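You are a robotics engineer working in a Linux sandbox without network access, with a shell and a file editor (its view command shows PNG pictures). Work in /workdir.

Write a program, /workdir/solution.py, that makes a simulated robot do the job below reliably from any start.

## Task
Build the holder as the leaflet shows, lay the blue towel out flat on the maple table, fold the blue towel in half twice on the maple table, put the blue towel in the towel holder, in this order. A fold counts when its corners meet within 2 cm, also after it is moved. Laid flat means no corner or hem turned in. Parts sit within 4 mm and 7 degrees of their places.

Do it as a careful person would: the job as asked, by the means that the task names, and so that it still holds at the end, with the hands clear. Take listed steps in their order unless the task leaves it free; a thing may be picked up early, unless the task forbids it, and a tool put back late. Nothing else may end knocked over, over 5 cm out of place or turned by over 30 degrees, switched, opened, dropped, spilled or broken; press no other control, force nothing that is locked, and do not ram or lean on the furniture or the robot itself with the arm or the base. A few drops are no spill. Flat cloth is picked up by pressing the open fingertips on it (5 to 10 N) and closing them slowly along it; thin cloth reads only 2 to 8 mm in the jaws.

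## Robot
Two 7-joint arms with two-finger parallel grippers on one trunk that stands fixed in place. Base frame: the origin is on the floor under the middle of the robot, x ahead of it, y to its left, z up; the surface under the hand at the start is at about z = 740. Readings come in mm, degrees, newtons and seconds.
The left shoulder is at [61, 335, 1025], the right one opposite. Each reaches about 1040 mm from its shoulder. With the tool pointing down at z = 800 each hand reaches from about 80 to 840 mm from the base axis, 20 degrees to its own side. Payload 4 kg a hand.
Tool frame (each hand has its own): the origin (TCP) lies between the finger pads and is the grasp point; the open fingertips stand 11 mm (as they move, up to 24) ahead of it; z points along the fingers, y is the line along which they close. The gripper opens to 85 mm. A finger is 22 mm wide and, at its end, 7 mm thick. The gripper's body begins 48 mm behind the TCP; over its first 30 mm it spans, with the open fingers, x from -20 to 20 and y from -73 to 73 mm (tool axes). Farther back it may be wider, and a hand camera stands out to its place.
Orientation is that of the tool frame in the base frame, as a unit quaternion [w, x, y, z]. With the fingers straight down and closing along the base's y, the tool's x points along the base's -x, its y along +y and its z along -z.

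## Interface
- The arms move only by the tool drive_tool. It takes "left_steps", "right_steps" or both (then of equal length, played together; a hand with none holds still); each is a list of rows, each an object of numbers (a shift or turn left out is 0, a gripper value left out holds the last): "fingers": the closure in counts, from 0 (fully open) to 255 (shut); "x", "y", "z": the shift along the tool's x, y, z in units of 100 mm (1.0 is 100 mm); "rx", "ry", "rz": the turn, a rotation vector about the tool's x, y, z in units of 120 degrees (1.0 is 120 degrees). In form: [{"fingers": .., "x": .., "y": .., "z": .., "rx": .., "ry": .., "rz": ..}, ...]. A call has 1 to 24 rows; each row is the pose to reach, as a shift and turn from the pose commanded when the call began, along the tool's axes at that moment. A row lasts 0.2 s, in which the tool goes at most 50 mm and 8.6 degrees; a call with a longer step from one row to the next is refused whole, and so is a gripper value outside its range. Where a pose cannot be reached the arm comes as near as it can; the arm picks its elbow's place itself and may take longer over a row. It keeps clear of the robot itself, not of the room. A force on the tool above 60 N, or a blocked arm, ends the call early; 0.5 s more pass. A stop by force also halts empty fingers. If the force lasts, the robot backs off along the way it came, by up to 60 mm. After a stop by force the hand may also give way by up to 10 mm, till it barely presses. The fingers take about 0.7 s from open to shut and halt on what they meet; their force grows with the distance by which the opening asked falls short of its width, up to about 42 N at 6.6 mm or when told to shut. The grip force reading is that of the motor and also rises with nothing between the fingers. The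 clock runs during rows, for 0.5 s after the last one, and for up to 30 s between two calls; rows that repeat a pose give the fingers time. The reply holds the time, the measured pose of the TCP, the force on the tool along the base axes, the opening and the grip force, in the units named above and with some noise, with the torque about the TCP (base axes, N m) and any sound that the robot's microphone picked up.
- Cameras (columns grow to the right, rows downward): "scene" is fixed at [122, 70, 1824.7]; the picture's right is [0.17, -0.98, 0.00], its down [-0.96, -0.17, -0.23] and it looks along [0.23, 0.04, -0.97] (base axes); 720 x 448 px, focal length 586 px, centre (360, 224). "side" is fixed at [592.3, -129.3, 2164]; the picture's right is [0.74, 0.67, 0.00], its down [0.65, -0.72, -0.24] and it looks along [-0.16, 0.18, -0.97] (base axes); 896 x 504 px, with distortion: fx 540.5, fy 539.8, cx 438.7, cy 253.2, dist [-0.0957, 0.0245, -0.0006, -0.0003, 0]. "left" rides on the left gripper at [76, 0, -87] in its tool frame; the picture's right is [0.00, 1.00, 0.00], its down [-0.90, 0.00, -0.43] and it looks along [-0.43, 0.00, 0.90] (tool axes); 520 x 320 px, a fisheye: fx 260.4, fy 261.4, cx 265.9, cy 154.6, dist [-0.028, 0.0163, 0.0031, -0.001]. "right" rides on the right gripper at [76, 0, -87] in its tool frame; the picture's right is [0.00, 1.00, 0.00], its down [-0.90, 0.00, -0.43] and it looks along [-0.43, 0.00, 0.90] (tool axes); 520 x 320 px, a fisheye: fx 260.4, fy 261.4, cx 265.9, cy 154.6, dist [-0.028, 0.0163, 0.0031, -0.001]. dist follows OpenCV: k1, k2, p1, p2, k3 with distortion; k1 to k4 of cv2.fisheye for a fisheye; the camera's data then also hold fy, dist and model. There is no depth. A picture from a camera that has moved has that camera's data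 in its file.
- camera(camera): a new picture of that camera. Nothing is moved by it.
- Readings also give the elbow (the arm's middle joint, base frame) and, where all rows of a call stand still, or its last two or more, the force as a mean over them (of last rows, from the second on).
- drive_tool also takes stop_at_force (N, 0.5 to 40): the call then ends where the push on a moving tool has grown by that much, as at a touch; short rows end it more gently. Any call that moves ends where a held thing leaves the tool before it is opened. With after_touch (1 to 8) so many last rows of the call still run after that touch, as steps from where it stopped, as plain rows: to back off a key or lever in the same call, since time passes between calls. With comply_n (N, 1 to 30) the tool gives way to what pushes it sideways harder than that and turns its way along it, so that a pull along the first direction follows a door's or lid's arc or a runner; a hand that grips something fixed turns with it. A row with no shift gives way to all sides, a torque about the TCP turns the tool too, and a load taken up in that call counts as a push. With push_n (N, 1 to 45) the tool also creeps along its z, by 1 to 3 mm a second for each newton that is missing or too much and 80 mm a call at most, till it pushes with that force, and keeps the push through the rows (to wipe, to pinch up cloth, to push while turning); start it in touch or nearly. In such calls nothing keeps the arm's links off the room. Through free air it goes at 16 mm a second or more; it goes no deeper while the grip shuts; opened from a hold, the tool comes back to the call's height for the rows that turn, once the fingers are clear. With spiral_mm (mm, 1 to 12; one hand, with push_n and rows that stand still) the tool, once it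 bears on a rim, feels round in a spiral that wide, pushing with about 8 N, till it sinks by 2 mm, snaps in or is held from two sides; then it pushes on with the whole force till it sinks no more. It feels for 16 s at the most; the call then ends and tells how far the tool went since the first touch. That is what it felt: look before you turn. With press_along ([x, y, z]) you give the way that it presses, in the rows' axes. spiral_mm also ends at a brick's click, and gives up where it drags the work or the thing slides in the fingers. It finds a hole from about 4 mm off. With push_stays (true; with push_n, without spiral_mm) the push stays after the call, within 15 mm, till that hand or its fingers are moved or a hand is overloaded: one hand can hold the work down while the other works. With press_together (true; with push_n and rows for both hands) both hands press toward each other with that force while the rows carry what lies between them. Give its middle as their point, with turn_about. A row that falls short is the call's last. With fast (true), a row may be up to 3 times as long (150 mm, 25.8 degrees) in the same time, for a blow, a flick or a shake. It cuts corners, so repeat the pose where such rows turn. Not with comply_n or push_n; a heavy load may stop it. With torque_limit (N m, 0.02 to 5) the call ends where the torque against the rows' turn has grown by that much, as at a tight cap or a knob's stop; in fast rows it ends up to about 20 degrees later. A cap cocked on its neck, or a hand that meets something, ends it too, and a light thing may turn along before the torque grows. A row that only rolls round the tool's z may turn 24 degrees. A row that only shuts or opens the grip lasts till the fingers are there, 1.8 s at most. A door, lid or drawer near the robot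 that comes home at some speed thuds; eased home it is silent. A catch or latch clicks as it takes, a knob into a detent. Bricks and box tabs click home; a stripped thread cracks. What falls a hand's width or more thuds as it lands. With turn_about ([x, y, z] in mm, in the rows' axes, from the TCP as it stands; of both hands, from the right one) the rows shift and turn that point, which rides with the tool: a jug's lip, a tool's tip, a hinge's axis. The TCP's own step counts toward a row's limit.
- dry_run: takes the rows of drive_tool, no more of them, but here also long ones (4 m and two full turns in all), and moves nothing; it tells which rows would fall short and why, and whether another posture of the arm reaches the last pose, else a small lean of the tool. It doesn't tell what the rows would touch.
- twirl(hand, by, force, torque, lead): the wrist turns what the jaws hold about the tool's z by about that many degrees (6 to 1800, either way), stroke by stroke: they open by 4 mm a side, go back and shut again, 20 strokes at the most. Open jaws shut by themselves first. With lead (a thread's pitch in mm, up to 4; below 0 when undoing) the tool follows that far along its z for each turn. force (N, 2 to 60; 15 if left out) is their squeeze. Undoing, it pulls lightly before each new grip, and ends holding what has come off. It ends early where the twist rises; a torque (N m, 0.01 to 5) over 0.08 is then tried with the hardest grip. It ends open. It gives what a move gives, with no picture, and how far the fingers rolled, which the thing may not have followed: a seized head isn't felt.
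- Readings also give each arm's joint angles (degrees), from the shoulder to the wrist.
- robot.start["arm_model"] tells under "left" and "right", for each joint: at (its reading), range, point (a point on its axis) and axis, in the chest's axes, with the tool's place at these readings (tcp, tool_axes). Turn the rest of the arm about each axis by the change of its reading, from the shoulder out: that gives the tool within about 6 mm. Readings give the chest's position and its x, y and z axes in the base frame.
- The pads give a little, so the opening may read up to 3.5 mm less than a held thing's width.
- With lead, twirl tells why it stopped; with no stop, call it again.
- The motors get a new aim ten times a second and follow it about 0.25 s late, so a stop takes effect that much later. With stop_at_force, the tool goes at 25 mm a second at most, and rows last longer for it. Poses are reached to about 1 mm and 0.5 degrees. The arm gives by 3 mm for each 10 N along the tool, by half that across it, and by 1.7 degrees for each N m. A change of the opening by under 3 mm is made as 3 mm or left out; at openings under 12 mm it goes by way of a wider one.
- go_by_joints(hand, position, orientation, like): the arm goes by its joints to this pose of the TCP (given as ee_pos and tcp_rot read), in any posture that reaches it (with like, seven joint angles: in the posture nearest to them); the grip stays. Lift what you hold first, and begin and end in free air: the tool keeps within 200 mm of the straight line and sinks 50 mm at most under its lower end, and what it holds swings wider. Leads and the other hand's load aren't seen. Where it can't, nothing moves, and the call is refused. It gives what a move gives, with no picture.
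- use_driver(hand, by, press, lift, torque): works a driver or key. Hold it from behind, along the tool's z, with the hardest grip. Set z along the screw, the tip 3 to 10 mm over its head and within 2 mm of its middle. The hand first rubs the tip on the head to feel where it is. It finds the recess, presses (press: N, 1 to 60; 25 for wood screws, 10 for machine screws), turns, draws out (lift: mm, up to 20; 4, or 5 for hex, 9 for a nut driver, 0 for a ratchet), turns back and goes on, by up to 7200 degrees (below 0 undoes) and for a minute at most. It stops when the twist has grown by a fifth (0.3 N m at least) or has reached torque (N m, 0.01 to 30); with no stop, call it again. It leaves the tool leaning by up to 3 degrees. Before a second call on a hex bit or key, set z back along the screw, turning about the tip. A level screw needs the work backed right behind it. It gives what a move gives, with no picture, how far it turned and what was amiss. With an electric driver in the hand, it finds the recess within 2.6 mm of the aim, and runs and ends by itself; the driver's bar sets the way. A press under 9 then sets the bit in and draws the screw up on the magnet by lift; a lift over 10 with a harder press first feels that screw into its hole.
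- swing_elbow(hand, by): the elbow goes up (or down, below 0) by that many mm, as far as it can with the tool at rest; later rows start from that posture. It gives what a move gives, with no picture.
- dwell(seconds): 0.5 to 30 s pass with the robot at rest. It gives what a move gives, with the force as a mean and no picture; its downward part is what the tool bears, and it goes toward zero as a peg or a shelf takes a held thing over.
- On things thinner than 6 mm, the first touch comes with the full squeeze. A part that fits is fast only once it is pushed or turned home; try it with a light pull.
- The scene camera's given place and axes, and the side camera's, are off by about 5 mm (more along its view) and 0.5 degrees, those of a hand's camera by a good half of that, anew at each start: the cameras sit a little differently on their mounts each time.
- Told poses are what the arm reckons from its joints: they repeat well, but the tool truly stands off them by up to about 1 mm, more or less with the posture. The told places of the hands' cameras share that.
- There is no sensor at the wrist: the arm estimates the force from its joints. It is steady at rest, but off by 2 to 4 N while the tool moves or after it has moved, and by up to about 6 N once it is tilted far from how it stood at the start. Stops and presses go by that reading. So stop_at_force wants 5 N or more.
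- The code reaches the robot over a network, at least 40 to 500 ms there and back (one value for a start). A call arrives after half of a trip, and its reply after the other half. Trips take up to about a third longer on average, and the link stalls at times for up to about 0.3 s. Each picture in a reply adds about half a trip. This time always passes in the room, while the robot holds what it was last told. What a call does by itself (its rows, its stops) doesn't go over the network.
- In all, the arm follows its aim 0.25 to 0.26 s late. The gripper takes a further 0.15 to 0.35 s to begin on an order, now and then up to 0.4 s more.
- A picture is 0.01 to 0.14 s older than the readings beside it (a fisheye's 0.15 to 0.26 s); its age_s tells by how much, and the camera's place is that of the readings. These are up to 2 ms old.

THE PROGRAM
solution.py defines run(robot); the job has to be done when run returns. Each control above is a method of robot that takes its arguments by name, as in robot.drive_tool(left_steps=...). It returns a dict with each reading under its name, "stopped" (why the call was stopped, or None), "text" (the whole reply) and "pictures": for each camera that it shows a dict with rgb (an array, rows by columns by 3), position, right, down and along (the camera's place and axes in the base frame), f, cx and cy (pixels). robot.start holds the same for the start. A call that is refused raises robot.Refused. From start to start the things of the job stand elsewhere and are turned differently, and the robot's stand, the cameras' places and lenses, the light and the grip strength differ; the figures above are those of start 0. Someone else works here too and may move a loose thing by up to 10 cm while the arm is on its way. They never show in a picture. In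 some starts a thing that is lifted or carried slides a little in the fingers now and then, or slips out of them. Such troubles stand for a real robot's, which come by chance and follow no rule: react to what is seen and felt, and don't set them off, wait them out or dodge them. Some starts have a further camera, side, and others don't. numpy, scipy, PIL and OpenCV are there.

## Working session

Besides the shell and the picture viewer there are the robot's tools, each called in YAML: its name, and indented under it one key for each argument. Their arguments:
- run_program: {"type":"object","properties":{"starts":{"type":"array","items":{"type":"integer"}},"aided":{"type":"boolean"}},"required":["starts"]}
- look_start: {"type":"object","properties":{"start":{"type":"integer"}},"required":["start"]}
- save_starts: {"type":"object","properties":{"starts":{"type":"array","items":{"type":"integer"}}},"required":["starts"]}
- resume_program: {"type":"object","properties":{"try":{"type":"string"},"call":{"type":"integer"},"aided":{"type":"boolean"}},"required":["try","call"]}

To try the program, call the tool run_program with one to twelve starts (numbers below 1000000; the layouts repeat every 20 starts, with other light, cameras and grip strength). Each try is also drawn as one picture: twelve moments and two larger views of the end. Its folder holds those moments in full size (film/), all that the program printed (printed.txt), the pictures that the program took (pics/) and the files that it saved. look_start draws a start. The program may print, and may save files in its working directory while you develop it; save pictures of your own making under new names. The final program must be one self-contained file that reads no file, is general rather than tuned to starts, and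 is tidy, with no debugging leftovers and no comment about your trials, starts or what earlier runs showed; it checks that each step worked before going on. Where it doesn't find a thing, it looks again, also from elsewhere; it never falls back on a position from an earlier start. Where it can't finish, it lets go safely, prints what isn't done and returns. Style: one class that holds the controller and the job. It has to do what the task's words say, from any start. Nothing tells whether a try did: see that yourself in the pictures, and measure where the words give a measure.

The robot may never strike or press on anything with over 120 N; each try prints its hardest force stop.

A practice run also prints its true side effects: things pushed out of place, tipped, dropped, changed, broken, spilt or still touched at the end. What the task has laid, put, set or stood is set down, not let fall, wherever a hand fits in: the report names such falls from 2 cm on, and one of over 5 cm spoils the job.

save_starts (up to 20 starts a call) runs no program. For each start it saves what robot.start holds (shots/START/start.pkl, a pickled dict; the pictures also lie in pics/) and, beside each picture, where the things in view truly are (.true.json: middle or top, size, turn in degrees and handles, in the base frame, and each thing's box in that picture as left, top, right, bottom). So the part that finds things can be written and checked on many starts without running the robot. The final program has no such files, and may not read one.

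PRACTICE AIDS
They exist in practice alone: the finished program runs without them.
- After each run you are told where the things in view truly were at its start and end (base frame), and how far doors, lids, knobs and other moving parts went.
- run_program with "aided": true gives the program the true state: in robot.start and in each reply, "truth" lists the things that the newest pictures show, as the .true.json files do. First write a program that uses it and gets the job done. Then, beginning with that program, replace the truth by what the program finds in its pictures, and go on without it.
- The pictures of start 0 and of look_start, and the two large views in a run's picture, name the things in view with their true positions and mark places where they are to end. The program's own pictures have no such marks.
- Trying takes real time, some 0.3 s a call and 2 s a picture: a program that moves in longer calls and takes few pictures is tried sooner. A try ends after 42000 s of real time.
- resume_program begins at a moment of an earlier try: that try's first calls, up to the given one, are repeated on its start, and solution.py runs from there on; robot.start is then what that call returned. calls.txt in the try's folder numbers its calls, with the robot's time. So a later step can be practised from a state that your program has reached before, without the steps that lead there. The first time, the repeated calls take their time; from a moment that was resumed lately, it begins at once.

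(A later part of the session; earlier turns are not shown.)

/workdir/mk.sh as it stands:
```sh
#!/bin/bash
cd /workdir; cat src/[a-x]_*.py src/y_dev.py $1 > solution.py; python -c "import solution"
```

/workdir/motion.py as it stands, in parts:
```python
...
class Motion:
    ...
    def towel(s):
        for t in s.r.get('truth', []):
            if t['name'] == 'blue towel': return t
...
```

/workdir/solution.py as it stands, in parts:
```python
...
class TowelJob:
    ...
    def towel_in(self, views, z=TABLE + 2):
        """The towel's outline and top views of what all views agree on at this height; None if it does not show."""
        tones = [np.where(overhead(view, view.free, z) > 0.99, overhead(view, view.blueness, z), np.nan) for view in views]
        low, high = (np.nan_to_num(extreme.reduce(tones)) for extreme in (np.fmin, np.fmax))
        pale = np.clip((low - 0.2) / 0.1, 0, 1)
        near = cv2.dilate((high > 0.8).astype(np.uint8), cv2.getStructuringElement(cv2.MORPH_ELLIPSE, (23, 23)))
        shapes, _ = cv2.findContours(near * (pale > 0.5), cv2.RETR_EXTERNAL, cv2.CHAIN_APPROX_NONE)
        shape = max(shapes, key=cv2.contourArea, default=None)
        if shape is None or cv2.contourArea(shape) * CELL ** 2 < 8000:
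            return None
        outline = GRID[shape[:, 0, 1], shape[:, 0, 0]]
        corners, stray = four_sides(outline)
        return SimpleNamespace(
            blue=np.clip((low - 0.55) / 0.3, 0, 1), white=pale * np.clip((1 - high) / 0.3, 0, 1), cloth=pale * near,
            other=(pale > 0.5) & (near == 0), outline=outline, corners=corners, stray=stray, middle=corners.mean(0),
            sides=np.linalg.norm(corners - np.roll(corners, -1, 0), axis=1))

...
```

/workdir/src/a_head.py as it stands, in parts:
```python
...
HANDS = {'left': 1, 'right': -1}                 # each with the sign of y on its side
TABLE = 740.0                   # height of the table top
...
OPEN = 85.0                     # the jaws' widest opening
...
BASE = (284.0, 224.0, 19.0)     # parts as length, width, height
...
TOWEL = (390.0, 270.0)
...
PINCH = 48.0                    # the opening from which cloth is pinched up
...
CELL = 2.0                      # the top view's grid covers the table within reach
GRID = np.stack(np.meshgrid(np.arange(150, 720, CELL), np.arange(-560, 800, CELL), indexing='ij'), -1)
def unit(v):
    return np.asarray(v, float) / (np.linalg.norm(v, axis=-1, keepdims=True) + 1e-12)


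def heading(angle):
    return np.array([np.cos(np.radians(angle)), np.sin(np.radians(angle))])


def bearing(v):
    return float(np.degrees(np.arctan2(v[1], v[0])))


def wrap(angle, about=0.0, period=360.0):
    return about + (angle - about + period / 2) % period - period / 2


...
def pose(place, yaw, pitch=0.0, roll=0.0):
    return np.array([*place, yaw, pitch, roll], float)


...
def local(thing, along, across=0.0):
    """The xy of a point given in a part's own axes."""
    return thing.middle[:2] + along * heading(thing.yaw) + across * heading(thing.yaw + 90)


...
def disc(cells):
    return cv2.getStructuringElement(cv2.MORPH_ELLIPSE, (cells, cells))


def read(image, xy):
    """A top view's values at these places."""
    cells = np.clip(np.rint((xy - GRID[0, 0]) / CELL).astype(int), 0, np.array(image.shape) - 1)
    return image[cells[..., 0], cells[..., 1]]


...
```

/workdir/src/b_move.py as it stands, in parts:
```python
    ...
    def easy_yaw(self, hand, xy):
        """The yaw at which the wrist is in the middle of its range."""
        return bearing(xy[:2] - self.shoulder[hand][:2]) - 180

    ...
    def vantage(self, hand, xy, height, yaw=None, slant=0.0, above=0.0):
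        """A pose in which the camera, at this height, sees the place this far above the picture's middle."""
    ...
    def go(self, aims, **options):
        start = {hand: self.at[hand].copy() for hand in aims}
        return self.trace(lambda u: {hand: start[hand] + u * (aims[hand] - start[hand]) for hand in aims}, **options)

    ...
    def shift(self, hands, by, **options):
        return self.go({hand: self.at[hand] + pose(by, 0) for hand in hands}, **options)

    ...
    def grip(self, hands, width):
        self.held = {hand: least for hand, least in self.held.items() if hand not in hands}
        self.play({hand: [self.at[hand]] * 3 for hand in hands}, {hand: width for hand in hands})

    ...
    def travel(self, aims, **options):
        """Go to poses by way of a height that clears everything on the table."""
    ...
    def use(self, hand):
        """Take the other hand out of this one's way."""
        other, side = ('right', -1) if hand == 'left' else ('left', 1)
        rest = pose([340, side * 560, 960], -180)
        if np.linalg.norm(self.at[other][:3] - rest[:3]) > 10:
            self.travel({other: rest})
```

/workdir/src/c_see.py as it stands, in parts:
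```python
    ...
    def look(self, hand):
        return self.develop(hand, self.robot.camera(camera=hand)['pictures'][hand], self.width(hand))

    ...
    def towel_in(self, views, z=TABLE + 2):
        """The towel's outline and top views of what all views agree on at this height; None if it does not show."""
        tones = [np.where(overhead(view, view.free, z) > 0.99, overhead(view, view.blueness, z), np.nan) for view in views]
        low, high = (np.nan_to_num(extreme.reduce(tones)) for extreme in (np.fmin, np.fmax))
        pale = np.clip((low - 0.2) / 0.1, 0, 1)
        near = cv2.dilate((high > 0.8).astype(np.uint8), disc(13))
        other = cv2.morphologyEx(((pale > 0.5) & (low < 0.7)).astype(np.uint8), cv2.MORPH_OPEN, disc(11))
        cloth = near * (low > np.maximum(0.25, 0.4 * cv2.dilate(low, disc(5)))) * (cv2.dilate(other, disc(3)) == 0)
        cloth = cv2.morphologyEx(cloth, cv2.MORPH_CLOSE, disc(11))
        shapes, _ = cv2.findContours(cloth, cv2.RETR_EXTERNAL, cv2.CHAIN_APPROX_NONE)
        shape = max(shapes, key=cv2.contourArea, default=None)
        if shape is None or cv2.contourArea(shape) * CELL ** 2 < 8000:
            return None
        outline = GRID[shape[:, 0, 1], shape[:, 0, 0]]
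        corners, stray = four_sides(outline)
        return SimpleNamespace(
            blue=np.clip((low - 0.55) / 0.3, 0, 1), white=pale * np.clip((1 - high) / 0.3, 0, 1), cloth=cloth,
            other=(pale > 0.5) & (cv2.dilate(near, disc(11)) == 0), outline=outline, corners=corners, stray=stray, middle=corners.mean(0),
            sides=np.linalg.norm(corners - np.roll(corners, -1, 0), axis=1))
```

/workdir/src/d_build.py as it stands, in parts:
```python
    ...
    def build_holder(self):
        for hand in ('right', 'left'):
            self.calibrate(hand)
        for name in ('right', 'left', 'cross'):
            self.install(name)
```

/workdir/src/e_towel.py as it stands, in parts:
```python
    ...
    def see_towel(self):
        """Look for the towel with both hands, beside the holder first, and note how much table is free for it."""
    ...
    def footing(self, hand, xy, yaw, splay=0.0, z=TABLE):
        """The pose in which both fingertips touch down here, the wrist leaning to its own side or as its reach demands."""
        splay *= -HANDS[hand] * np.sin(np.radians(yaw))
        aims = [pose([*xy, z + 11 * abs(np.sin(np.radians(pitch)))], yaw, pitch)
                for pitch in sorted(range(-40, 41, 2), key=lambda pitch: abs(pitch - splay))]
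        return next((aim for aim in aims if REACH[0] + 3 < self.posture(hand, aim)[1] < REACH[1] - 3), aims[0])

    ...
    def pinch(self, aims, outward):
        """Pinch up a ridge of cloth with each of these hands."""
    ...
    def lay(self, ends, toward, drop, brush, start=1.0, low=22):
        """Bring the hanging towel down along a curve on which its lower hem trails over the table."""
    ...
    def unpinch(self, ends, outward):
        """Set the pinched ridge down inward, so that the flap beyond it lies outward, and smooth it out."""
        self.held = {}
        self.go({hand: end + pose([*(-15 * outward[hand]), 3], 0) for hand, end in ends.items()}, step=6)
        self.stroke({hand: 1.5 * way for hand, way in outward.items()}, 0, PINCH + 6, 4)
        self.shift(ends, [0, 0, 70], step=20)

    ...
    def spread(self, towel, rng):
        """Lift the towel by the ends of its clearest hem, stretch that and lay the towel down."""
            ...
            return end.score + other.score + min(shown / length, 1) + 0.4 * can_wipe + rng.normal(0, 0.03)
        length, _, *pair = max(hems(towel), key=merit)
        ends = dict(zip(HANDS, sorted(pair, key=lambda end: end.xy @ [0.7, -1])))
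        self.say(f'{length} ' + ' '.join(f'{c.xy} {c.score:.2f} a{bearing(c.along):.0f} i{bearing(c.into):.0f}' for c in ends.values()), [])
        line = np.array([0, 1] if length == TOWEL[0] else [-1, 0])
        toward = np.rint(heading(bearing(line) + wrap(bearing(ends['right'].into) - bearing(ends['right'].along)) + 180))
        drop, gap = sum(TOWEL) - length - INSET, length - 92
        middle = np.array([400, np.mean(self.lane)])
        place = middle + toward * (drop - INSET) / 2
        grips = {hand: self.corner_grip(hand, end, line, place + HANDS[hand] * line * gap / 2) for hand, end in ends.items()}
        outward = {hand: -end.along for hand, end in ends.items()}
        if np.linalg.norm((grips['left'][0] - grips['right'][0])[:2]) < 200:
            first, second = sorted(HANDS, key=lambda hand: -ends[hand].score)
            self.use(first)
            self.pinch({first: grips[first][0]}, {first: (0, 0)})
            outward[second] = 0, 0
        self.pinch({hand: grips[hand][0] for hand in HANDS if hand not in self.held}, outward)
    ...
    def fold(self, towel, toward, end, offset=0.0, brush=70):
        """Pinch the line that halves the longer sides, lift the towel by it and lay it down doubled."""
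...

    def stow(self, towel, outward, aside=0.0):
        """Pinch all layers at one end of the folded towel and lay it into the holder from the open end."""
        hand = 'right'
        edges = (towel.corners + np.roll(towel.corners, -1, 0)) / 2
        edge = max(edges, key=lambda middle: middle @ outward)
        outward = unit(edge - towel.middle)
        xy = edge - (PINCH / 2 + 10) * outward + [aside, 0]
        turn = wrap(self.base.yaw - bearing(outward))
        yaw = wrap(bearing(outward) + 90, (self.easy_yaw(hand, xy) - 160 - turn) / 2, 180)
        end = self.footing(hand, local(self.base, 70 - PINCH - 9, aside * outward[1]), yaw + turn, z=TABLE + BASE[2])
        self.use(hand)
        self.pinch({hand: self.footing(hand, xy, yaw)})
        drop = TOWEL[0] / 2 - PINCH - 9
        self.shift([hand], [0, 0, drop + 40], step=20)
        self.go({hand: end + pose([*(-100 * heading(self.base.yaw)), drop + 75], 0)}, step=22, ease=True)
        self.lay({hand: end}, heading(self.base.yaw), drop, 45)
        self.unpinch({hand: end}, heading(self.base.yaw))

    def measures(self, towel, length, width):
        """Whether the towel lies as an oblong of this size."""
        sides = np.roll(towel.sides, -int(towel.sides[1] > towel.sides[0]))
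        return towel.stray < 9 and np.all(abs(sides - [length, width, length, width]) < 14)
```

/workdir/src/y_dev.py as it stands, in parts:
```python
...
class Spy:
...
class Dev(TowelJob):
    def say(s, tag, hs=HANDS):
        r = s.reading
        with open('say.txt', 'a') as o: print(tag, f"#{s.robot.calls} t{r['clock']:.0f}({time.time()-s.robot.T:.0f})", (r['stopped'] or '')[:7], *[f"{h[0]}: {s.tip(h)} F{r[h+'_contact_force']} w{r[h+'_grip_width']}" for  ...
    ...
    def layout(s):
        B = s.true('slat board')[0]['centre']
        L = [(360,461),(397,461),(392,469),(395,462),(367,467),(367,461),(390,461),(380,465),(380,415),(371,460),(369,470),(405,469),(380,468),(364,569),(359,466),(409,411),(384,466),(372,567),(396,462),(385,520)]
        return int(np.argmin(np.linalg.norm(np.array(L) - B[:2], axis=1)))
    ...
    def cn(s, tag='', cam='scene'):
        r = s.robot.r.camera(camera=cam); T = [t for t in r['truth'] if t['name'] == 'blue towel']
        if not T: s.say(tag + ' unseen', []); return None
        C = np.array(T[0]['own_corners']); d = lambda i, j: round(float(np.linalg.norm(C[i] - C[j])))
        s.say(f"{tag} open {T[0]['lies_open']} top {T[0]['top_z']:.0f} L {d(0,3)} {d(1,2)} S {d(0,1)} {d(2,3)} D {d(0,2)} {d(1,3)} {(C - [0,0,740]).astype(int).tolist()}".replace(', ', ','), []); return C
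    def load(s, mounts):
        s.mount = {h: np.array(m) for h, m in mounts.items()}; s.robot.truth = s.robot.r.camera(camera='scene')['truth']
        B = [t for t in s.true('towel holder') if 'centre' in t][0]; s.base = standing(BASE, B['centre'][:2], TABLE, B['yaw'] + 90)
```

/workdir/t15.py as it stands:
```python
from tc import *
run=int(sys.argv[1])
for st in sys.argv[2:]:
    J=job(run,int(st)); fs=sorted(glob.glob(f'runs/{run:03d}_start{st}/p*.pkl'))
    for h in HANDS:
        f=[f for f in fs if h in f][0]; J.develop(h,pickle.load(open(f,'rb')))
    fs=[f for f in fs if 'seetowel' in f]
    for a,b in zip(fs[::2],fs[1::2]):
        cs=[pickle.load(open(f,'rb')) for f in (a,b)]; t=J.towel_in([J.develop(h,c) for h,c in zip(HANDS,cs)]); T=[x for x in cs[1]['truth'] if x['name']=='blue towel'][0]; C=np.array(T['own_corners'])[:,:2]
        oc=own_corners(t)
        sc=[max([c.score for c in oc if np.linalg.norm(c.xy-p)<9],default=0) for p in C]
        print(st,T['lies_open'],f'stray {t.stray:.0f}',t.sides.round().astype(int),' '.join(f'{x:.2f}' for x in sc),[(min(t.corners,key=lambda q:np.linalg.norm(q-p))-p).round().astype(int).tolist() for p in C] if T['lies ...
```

View /workdir/v/a.png

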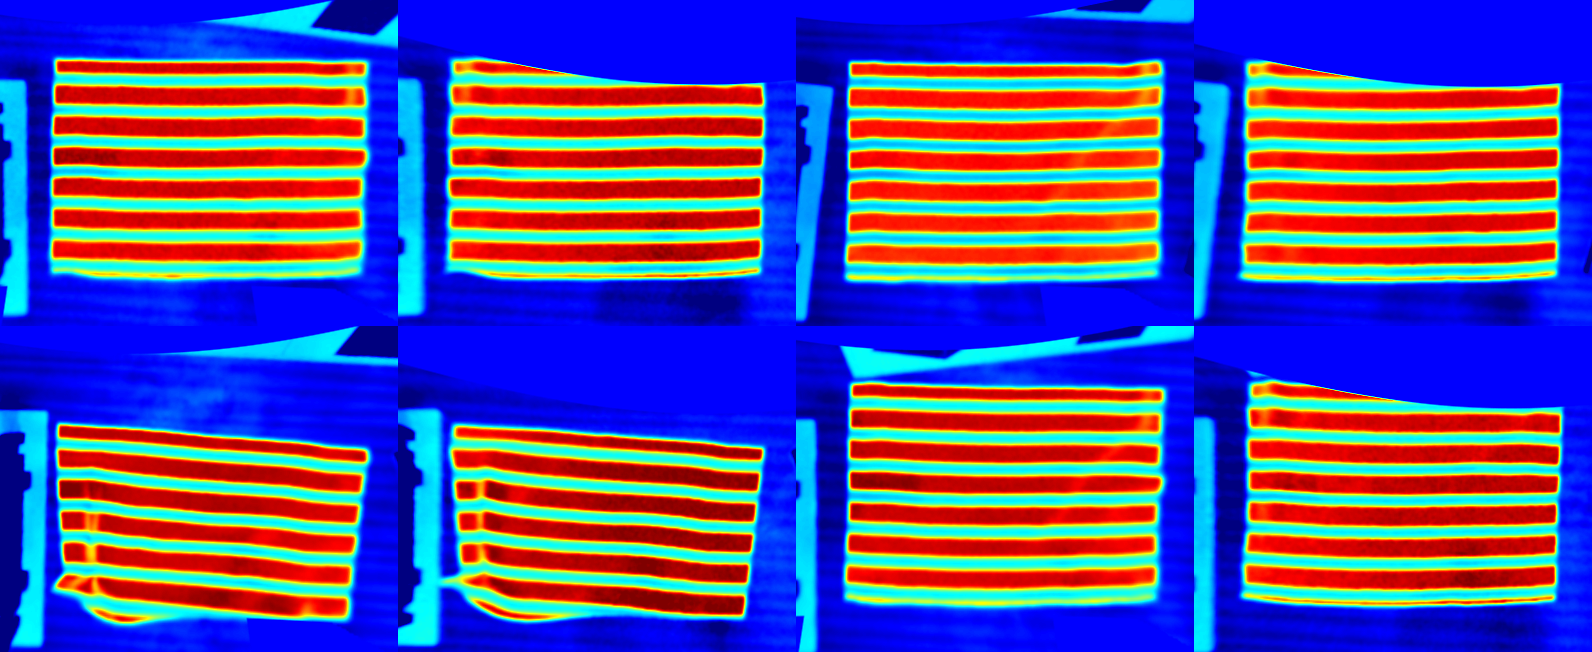

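```bash
cd /workdir && python - <<'E'
s=open('src/c_see.py').read()
a=s.index("        near = cv2.dilate((high"); b=s.index("        outline = GRID[shape")
s=s[:a]+'''        near = cv2.dilate((high > 0.8).astype(np.uint8), disc(23))
        _, labels = cv2.connectedComponents(near * (pale > 0.5))
        areas = np.bincount(labels[high > 0.8], minlength=2)[1:]
        if areas.max() * CELL ** 2 < 5000:
            return None
        cloth = (labels == areas.argmax() + 1) & (low > 0.35 * cv2.dilate(low, disc(5)))
        cloth = cv2.morphologyEx(cloth.astype(np.uint8), cv2.MORPH_CLOSE, disc(9))
        shape = max(cv2.findContours(cloth, cv2.RETR_EXTERNAL, cv2.CHAIN_APPROX_NONE)[0], key=len)
'''+s[b:]
s=s.replace("(cv2.dilate(near, disc(11)) == 0)","(near == 0)")
open('src/c_see.py','w').write(s)
E
python t15.py 42 100 101 102 103 104 105 106 107 | cut -c1-62;  python t15.py 34 22 8 | cut -c1-62
```

```text
100 0.27 stray 36 [157 210 124 230] 0.66 0.00 0.00 1.00 
100 0.84 stray 5 [212 385 259 386] 1.00 0.00 0.60 0.92 
100 1.0 stray 6 [272 390 276 390] 1.00 0.87 0.94 1.00 [[0, -2]
101 0.27 stray 34 [159 220 116 224] 0.62 0.00 0.00 0.90 
101 0.83 stray 39 [381 175 381 267] 1.00 0.00 0.79 0.94 
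101 0.99 stray 6 [268 390 273 390] 1.00 0.91 1.00 0.98 [[-6, 0
101 0.98 stray 7 [269 389 274 390] 1.00 0.71 1.00 0.99 [[-4, 1
102 0.27 stray 38 [159 223 115 226] 0.67 0.00 0.00 1.00 
102 0.68 stray 154 [464  32 384 257] 1.00 0.69 0.00 0.91 
102 0.99 stray 6 [270 389 276 391] 1.00 0.80 1.00 1.00 [[-6, 1
103 0.27 stray 38 [159 230 111 227] 0.64 0.00 0.00 1.00 
103 0.79 stray 14 [225 388 217 375] 1.00 0.00 0.00 0.99 
103 0.97 stray 9 [271 390 273 391] 1.00 0.74 0.74 1.00 [[-1, 3
103 0.98 stray 8 [271 386 275 394] 1.00 0.96 0.79 1.00 [[-1, 3
104 0.27 stray 36 [159 224 115 225] 0.58 0.00 0.00 1.00 
104 0.92 stray 23 [262 387 281 350] 1.00 0.00 0.81 1.00 
104 0.99 stray 15 [275 378 271 396] 1.00 0.99 1.00 0.00 [[-3, 
104 0.97 stray 21 [278 380 268 391] 1.00 0.96 1.00 0.00 [[-1, 
105 0.27 stray 34 [160 211 123 228] 0.71 0.00 0.00 1.00 
105 0.96 stray 14 [379 270 387 270] 1.00 0.80 0.00 1.00 [[1, 3
105 1.0 stray 6 [273 392 272 391] 1.00 0.99 0.83 1.00 [[-4, 0]
106 0.27 stray 33 [156 231 114 222] 0.55 0.00 0.00 1.00 
106 0.78 stray 23 [212 391 243 349] 1.00 0.00 0.00 1.00 
106 0.98 stray 8 [265 388 276 388] 1.00 0.77 1.00 1.00 [[-6, 0
107 0.27 stray 33 [160 232 111 220] 0.67 0.00 0.00 1.00 
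107 0.78 stray 9 [217 388 222 372] 1.00 0.00 0.00 0.88 
107 0.98 stray 8 [270 389 277 388] 1.00 0.53 1.00 1.00 [[0, 3]
22 0.27 stray 37 [161 231 111 223] 0.67 0.00 0.00 1.00 
22 0.85 stray 19 [393 194 375 288] 0.00 0.60 0.99 1.00 
22 1.0 stray 15 [279 391 263 393] 1.00 0.00 0.49 0.77 [[1, 4],
22 0.96 stray 13 [252 390 282 394] 0.00 0.00 1.00 1.00 [[-9, -
22 0.98 stray 14 [275 392 259 396] 1.00 0.00 0.00 1.00 [[3, -1
8 0.27 stray 39 [158 235 111 226] 0.63 0.00 0.00 1.00 
8 0.83 stray 13 [367 192 384 285] 0.00 0.00 0.96 1.00 
8 0.82 stray 11 [198 397 253 394] 1.00 0.00 0.00 1.00 
8 0.97 stray 15 [396 268 390 264] 1.00 0.00 1.00 1.00 [[-8, -1
8 0.96 stray 23 [396 253 391 269] 0.95 0.00 1.00 1.00 [[-21, -
```

```bash
cd /workdir && sed -i 's/return towel.stray < 9 and/return towel.stray < 11 and/; s/place = middle + toward \* (drop - INSET) \/ 2/place = middle + toward * 0.45 * drop/' src/e_towel.py && cat > e31.py <<E
def run(robot):
    J = Dev(Spy(robot)); J.load($(cat runs/042_start104/mount.txt))
    open('mount.txt', 'w').write(repr({h: m.tolist() for h, m in J.mount.items()}))
    t = J.see_towel()
    J.fold(t, np.array([0, 1.]), np.array([t.middle[0], J.lane[0] + 290])); t = J.see_towel()
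    J.fold(t, np.array([1., 0]), np.array([460, t.middle[1]])); t = J.see_towel()
    print(open('say.txt').read())
E
./mk.sh e31.py
```

```text
(no output)
```

resume_program:
  try: "044_start104"
  call: 81
  aided: true

```text
start 104: the program ran to its end; ended at 251 s after 47 calls; force stops 0; side effects: none; picture: runs/045_start104/film.png
truly, at the start (base frame, mm): towel holder middle [399.0, -226.0, 749.0], turned -64.0 degrees; side slat middle [366.0, 507.0, 782.0], turned -88.0 degrees; side slat middle [367.0, 467.0, 782.0], turned -88.0 degrees; cross slat middle [369.0, 428.0, 786.0], turned -88.0 degrees; blue towel middle [382.0, 136.0, 761.0], its own corners [[458.0, 46.0, 741.0], [402.0, 133.0, 741.0], [352.0, 297.0, 741.0], [470.0, 141.0, 741.0]], 27% lying open; maple table top [585.0, 120.0, 740.0], turned -90.0 degrees; towel holder top [383.0, -234.0, 759.0], turned -64.0 degrees; slat board middle [367.0, 467.0, 754.0], turned -88.0 degrees; towel holder leaflet middle [693.0, 121.0, 873.0], turned -90.0 degrees
truly, at the end (base frame, mm): towel holder middle [399.0, -226.0, 749.0], turned -64.0 degrees; side slat middle [366.0, 507.0, 782.0], turned -88.0 degrees; side slat middle [367.0, 467.0, 782.0], turned -88.0 degrees; cross slat middle [369.0, 428.0, 786.0], turned -88.0 degrees; blue towel middle [403.0, 143.0, 744.0], its own corners [[344.0, 52.0, 741.0], [335.0, 54.0, 744.0], [331.0, 54.0, 742.0], [333.0, 56.0, 741.0]], 26% lying open; maple table top [585.0, 120.0, 740.0], turned -90.0 degrees; towel holder top [383.0, -234.0, 759.0], turned -64.0 degrees; towel holder leaflet middle [693.0, 121.0, 873.0], turned -90.0 degrees; slat board middle [367.0, 467.0, 754.0], turned -88.0 degrees
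SEE p2 stray 5 sides [391. 272. 391. 273.] mid [413. 170.] | open 1.0 top 748 L 391 390 S 272 270 D 480 471 [[551,-28,1],[279,-23,1],[279,367,4],[549,363,1]] #6 t169(15) 
pinched #12 t187(84)  l: [535.8 167.3 788.7] F[0.4, -1.6, -0.4] w2.4 r: [290.1 172.2 786.3] F[-1.2, 1.9, -2.6] w2.4
hung open 0.07 top 952 L 9 15 S 267 273 D 281 259 [[552,159,15],[286,182,18],[273,190,16],[544,160,12]] #13 t189(103) 
laid open 0.5 top 764 L 6 11 S 272 276 D 282 266 [[554,50,2],[282,51,1],[272,56,1],[548,52,1]] #16 t198(165) 
SEE p4 stray 7 sides [193. 277. 194. 276.] mid [413. 147.] | open 0.52 top 754 L 6 11 S 272 276 D 282 266 [[554,50,2],[282,51,1],[272,56,1],[548,52,1]] #24 t211(204) 
pinched #30 t229(314)  l: [412.5 229.5 792.3] F[0.2, -2.1, -1.3] w3.6 r: [413.2  65.3 788.6] F[-0.2, 2.6, -0.3] w6.0
hung open 0.07 top 898 L 2 14 S 16 4 D 5 17 [[421,52,18],[410,55,29],[416,53,17],[420,53,16]] #31 t230(330) 
laid open 0.24 top 768 L 12 6 S 8 3 D 12 6 [[352,47,1],[345,49,5],[340,49,2],[341,52,1]] #34 t238(387) 
SEE p6 stray 5 sides [134. 197. 139. 195.] mid [402. 148.] | open 0.26 top 759 L 12 4 S 10 3 D 13 4 [[344,52,1],[335,54,4],[331,54,2],[333,56,1]] #42 t250(419)
```

```bash
cd /workdir && python - <<'E'
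s=open('src/e_towel.py').read()
a=s.index('    def stow('); b=s.index('    def measures(')
s=s[:a]+'''    def stow(self, towel, outward):
        """Pinch all layers at one end of the folded towel and lay it into the holder from the open end."""
        hand, toward, drop = 'right', heading(self.base.yaw), TOWEL[0] / 2 - PINCH - 10
        edge = max((towel.corners + np.roll(towel.corners, -1, 0)) / 2, key=lambda middle: middle @ outward)
        outward = unit(edge - towel.middle)
        xy, place = edge - (PINCH / 2 + 10) * outward, local(self.base, 20)
        turn = wrap(self.base.yaw - bearing(outward))
        yaw = wrap(self.base.yaw + 90, (self.easy_yaw(hand, place) + self.easy_yaw(hand, xy) + turn) / 2, 180)
        end = self.footing(hand, place, yaw, z=TABLE + BASE[2] + 3)
        self.use(hand)
        self.pinch({hand: self.footing(hand, xy, yaw - turn)}, {hand: (0, 0)})
        self.shift([hand], [0, 0, drop + 55], step=20)
        self.cn('hung')
        self.go({hand: end + pose([*(-100 * toward), drop + 85], 0)}, step=22, ease=True)
        self.cn('over')
        self.lay({hand: end}, toward, drop, 45)
        self.cn('laid')
        self.unpinch({hand: end}, {hand: toward})

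'''+s[b:]
open('src/e_towel.py','w').write(s)
E
cat > e32.py <<'E'
def run(robot):
    J = Dev(Spy(robot)); rng = np.random.default_rng(0); k = J.layout(); J.say(f'layout {k}', [])
    try:
        try: J.build_holder()
        finally: open('mount.txt', 'w').write(repr({h: m.tolist() for h, m in J.mount.items()}))
        J.say('BUILT', [])
        for i in range(5):
            t = J.see_towel()
            if J.measures(t, *TOWEL): break
            if i == 4: raise RuntimeError('not flat')
            try: J.spread(t, rng)
            except InterruptedError:
                J.say('SLIPPED'); J.grip(HANDS, OPEN)
        J.say('FLAT', [])
        J.fold(t, np.array([0, 1.]), np.array([t.middle[0], J.lane[0] + 290])); t = J.see_towel()
        J.fold(t, np.array([1., 0]), np.array([460, t.middle[1]])); t = J.see_towel()
        J.say('FOLDED', [])
        J.stow(t, np.array([0, 1. if k % 2 else -1.]))
        J.travel({'right': J.vantage('right', J.base.middle[:2], 1100, -180)}, widths={'right': OPEN}, hold=1); J.towel_in([J.look('right')], 765)
    except (RuntimeError, InterruptedError) as e: J.say(f'FAILED {e!r}'); print('FAILED', e)
E
./mk.sh e32.py && rm -f /tmp/mock/say.txt && python mock.py 0 13 2>&1 | cut -c1-600
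```

```text
0 t 303 calls 137 pics 41    MOCK lean left -12 [219. 259. 960.] 111    MOCK lean left -10 [219. 259. 935.] 112    MOCK lean right -2 [ 310. -228. 1008.] 128    MOCK lean right -9 [ 229. -244.  948.] 129
13 t 317 calls 142 pics 44    MOCK lean left -15 [219. 359. 960.] 115    MOCK lean left -12 [219. 359. 935.] 116
```

```bash
cd /workdir; ls; wc -l src/* e32.py solution.py; cat mk.sh
```

```text
base.py
c1.py
cloth0.py
cloth1.py
e1.py
e10.py
e11.py
e12.py
e13.py
e14.py
e15.py
e16.py
e17.py
e18.py
e19.py
e2.py
e20.py
e21.py
e22.py
e23.py
e24.py
e25.py
e26.py
e27.py
e28.py
e29.py
e3.py
e30.py
e31.py
e32.py
e4.py
e5.py
e6.py
e7.py
e8.py
e9.py
jl.py
lg.py
lib0.py
m1.py
mk.sh
mock.py
mont.py
motion.py
old
pics
runs
shots
solution.py
src
start0
sv.sh
t1.py
t10.py
t11.py
t12.py
t13.py
t14.py
t15.py
t16.py
t2.py
t3.py
t4.py
t5.py
t6.py
t7.py
t8.py
t9.py
tc.py
tk.py
tv.py
tw.py
tz.py
v
vt.py
   311 src/a_head.py
   202 src/b_move.py
   144 src/c_see.py
   292 src/d_build.py
   157 src/e_towel.py
    56 src/y_dev.py
    20 e32.py
  1182 solution.py
  2364 total
#!/bin/bash
cd /workdir; cat src/[a-x]_*.py src/y_dev.py $1 > solution.py; python -c "import solution"
```

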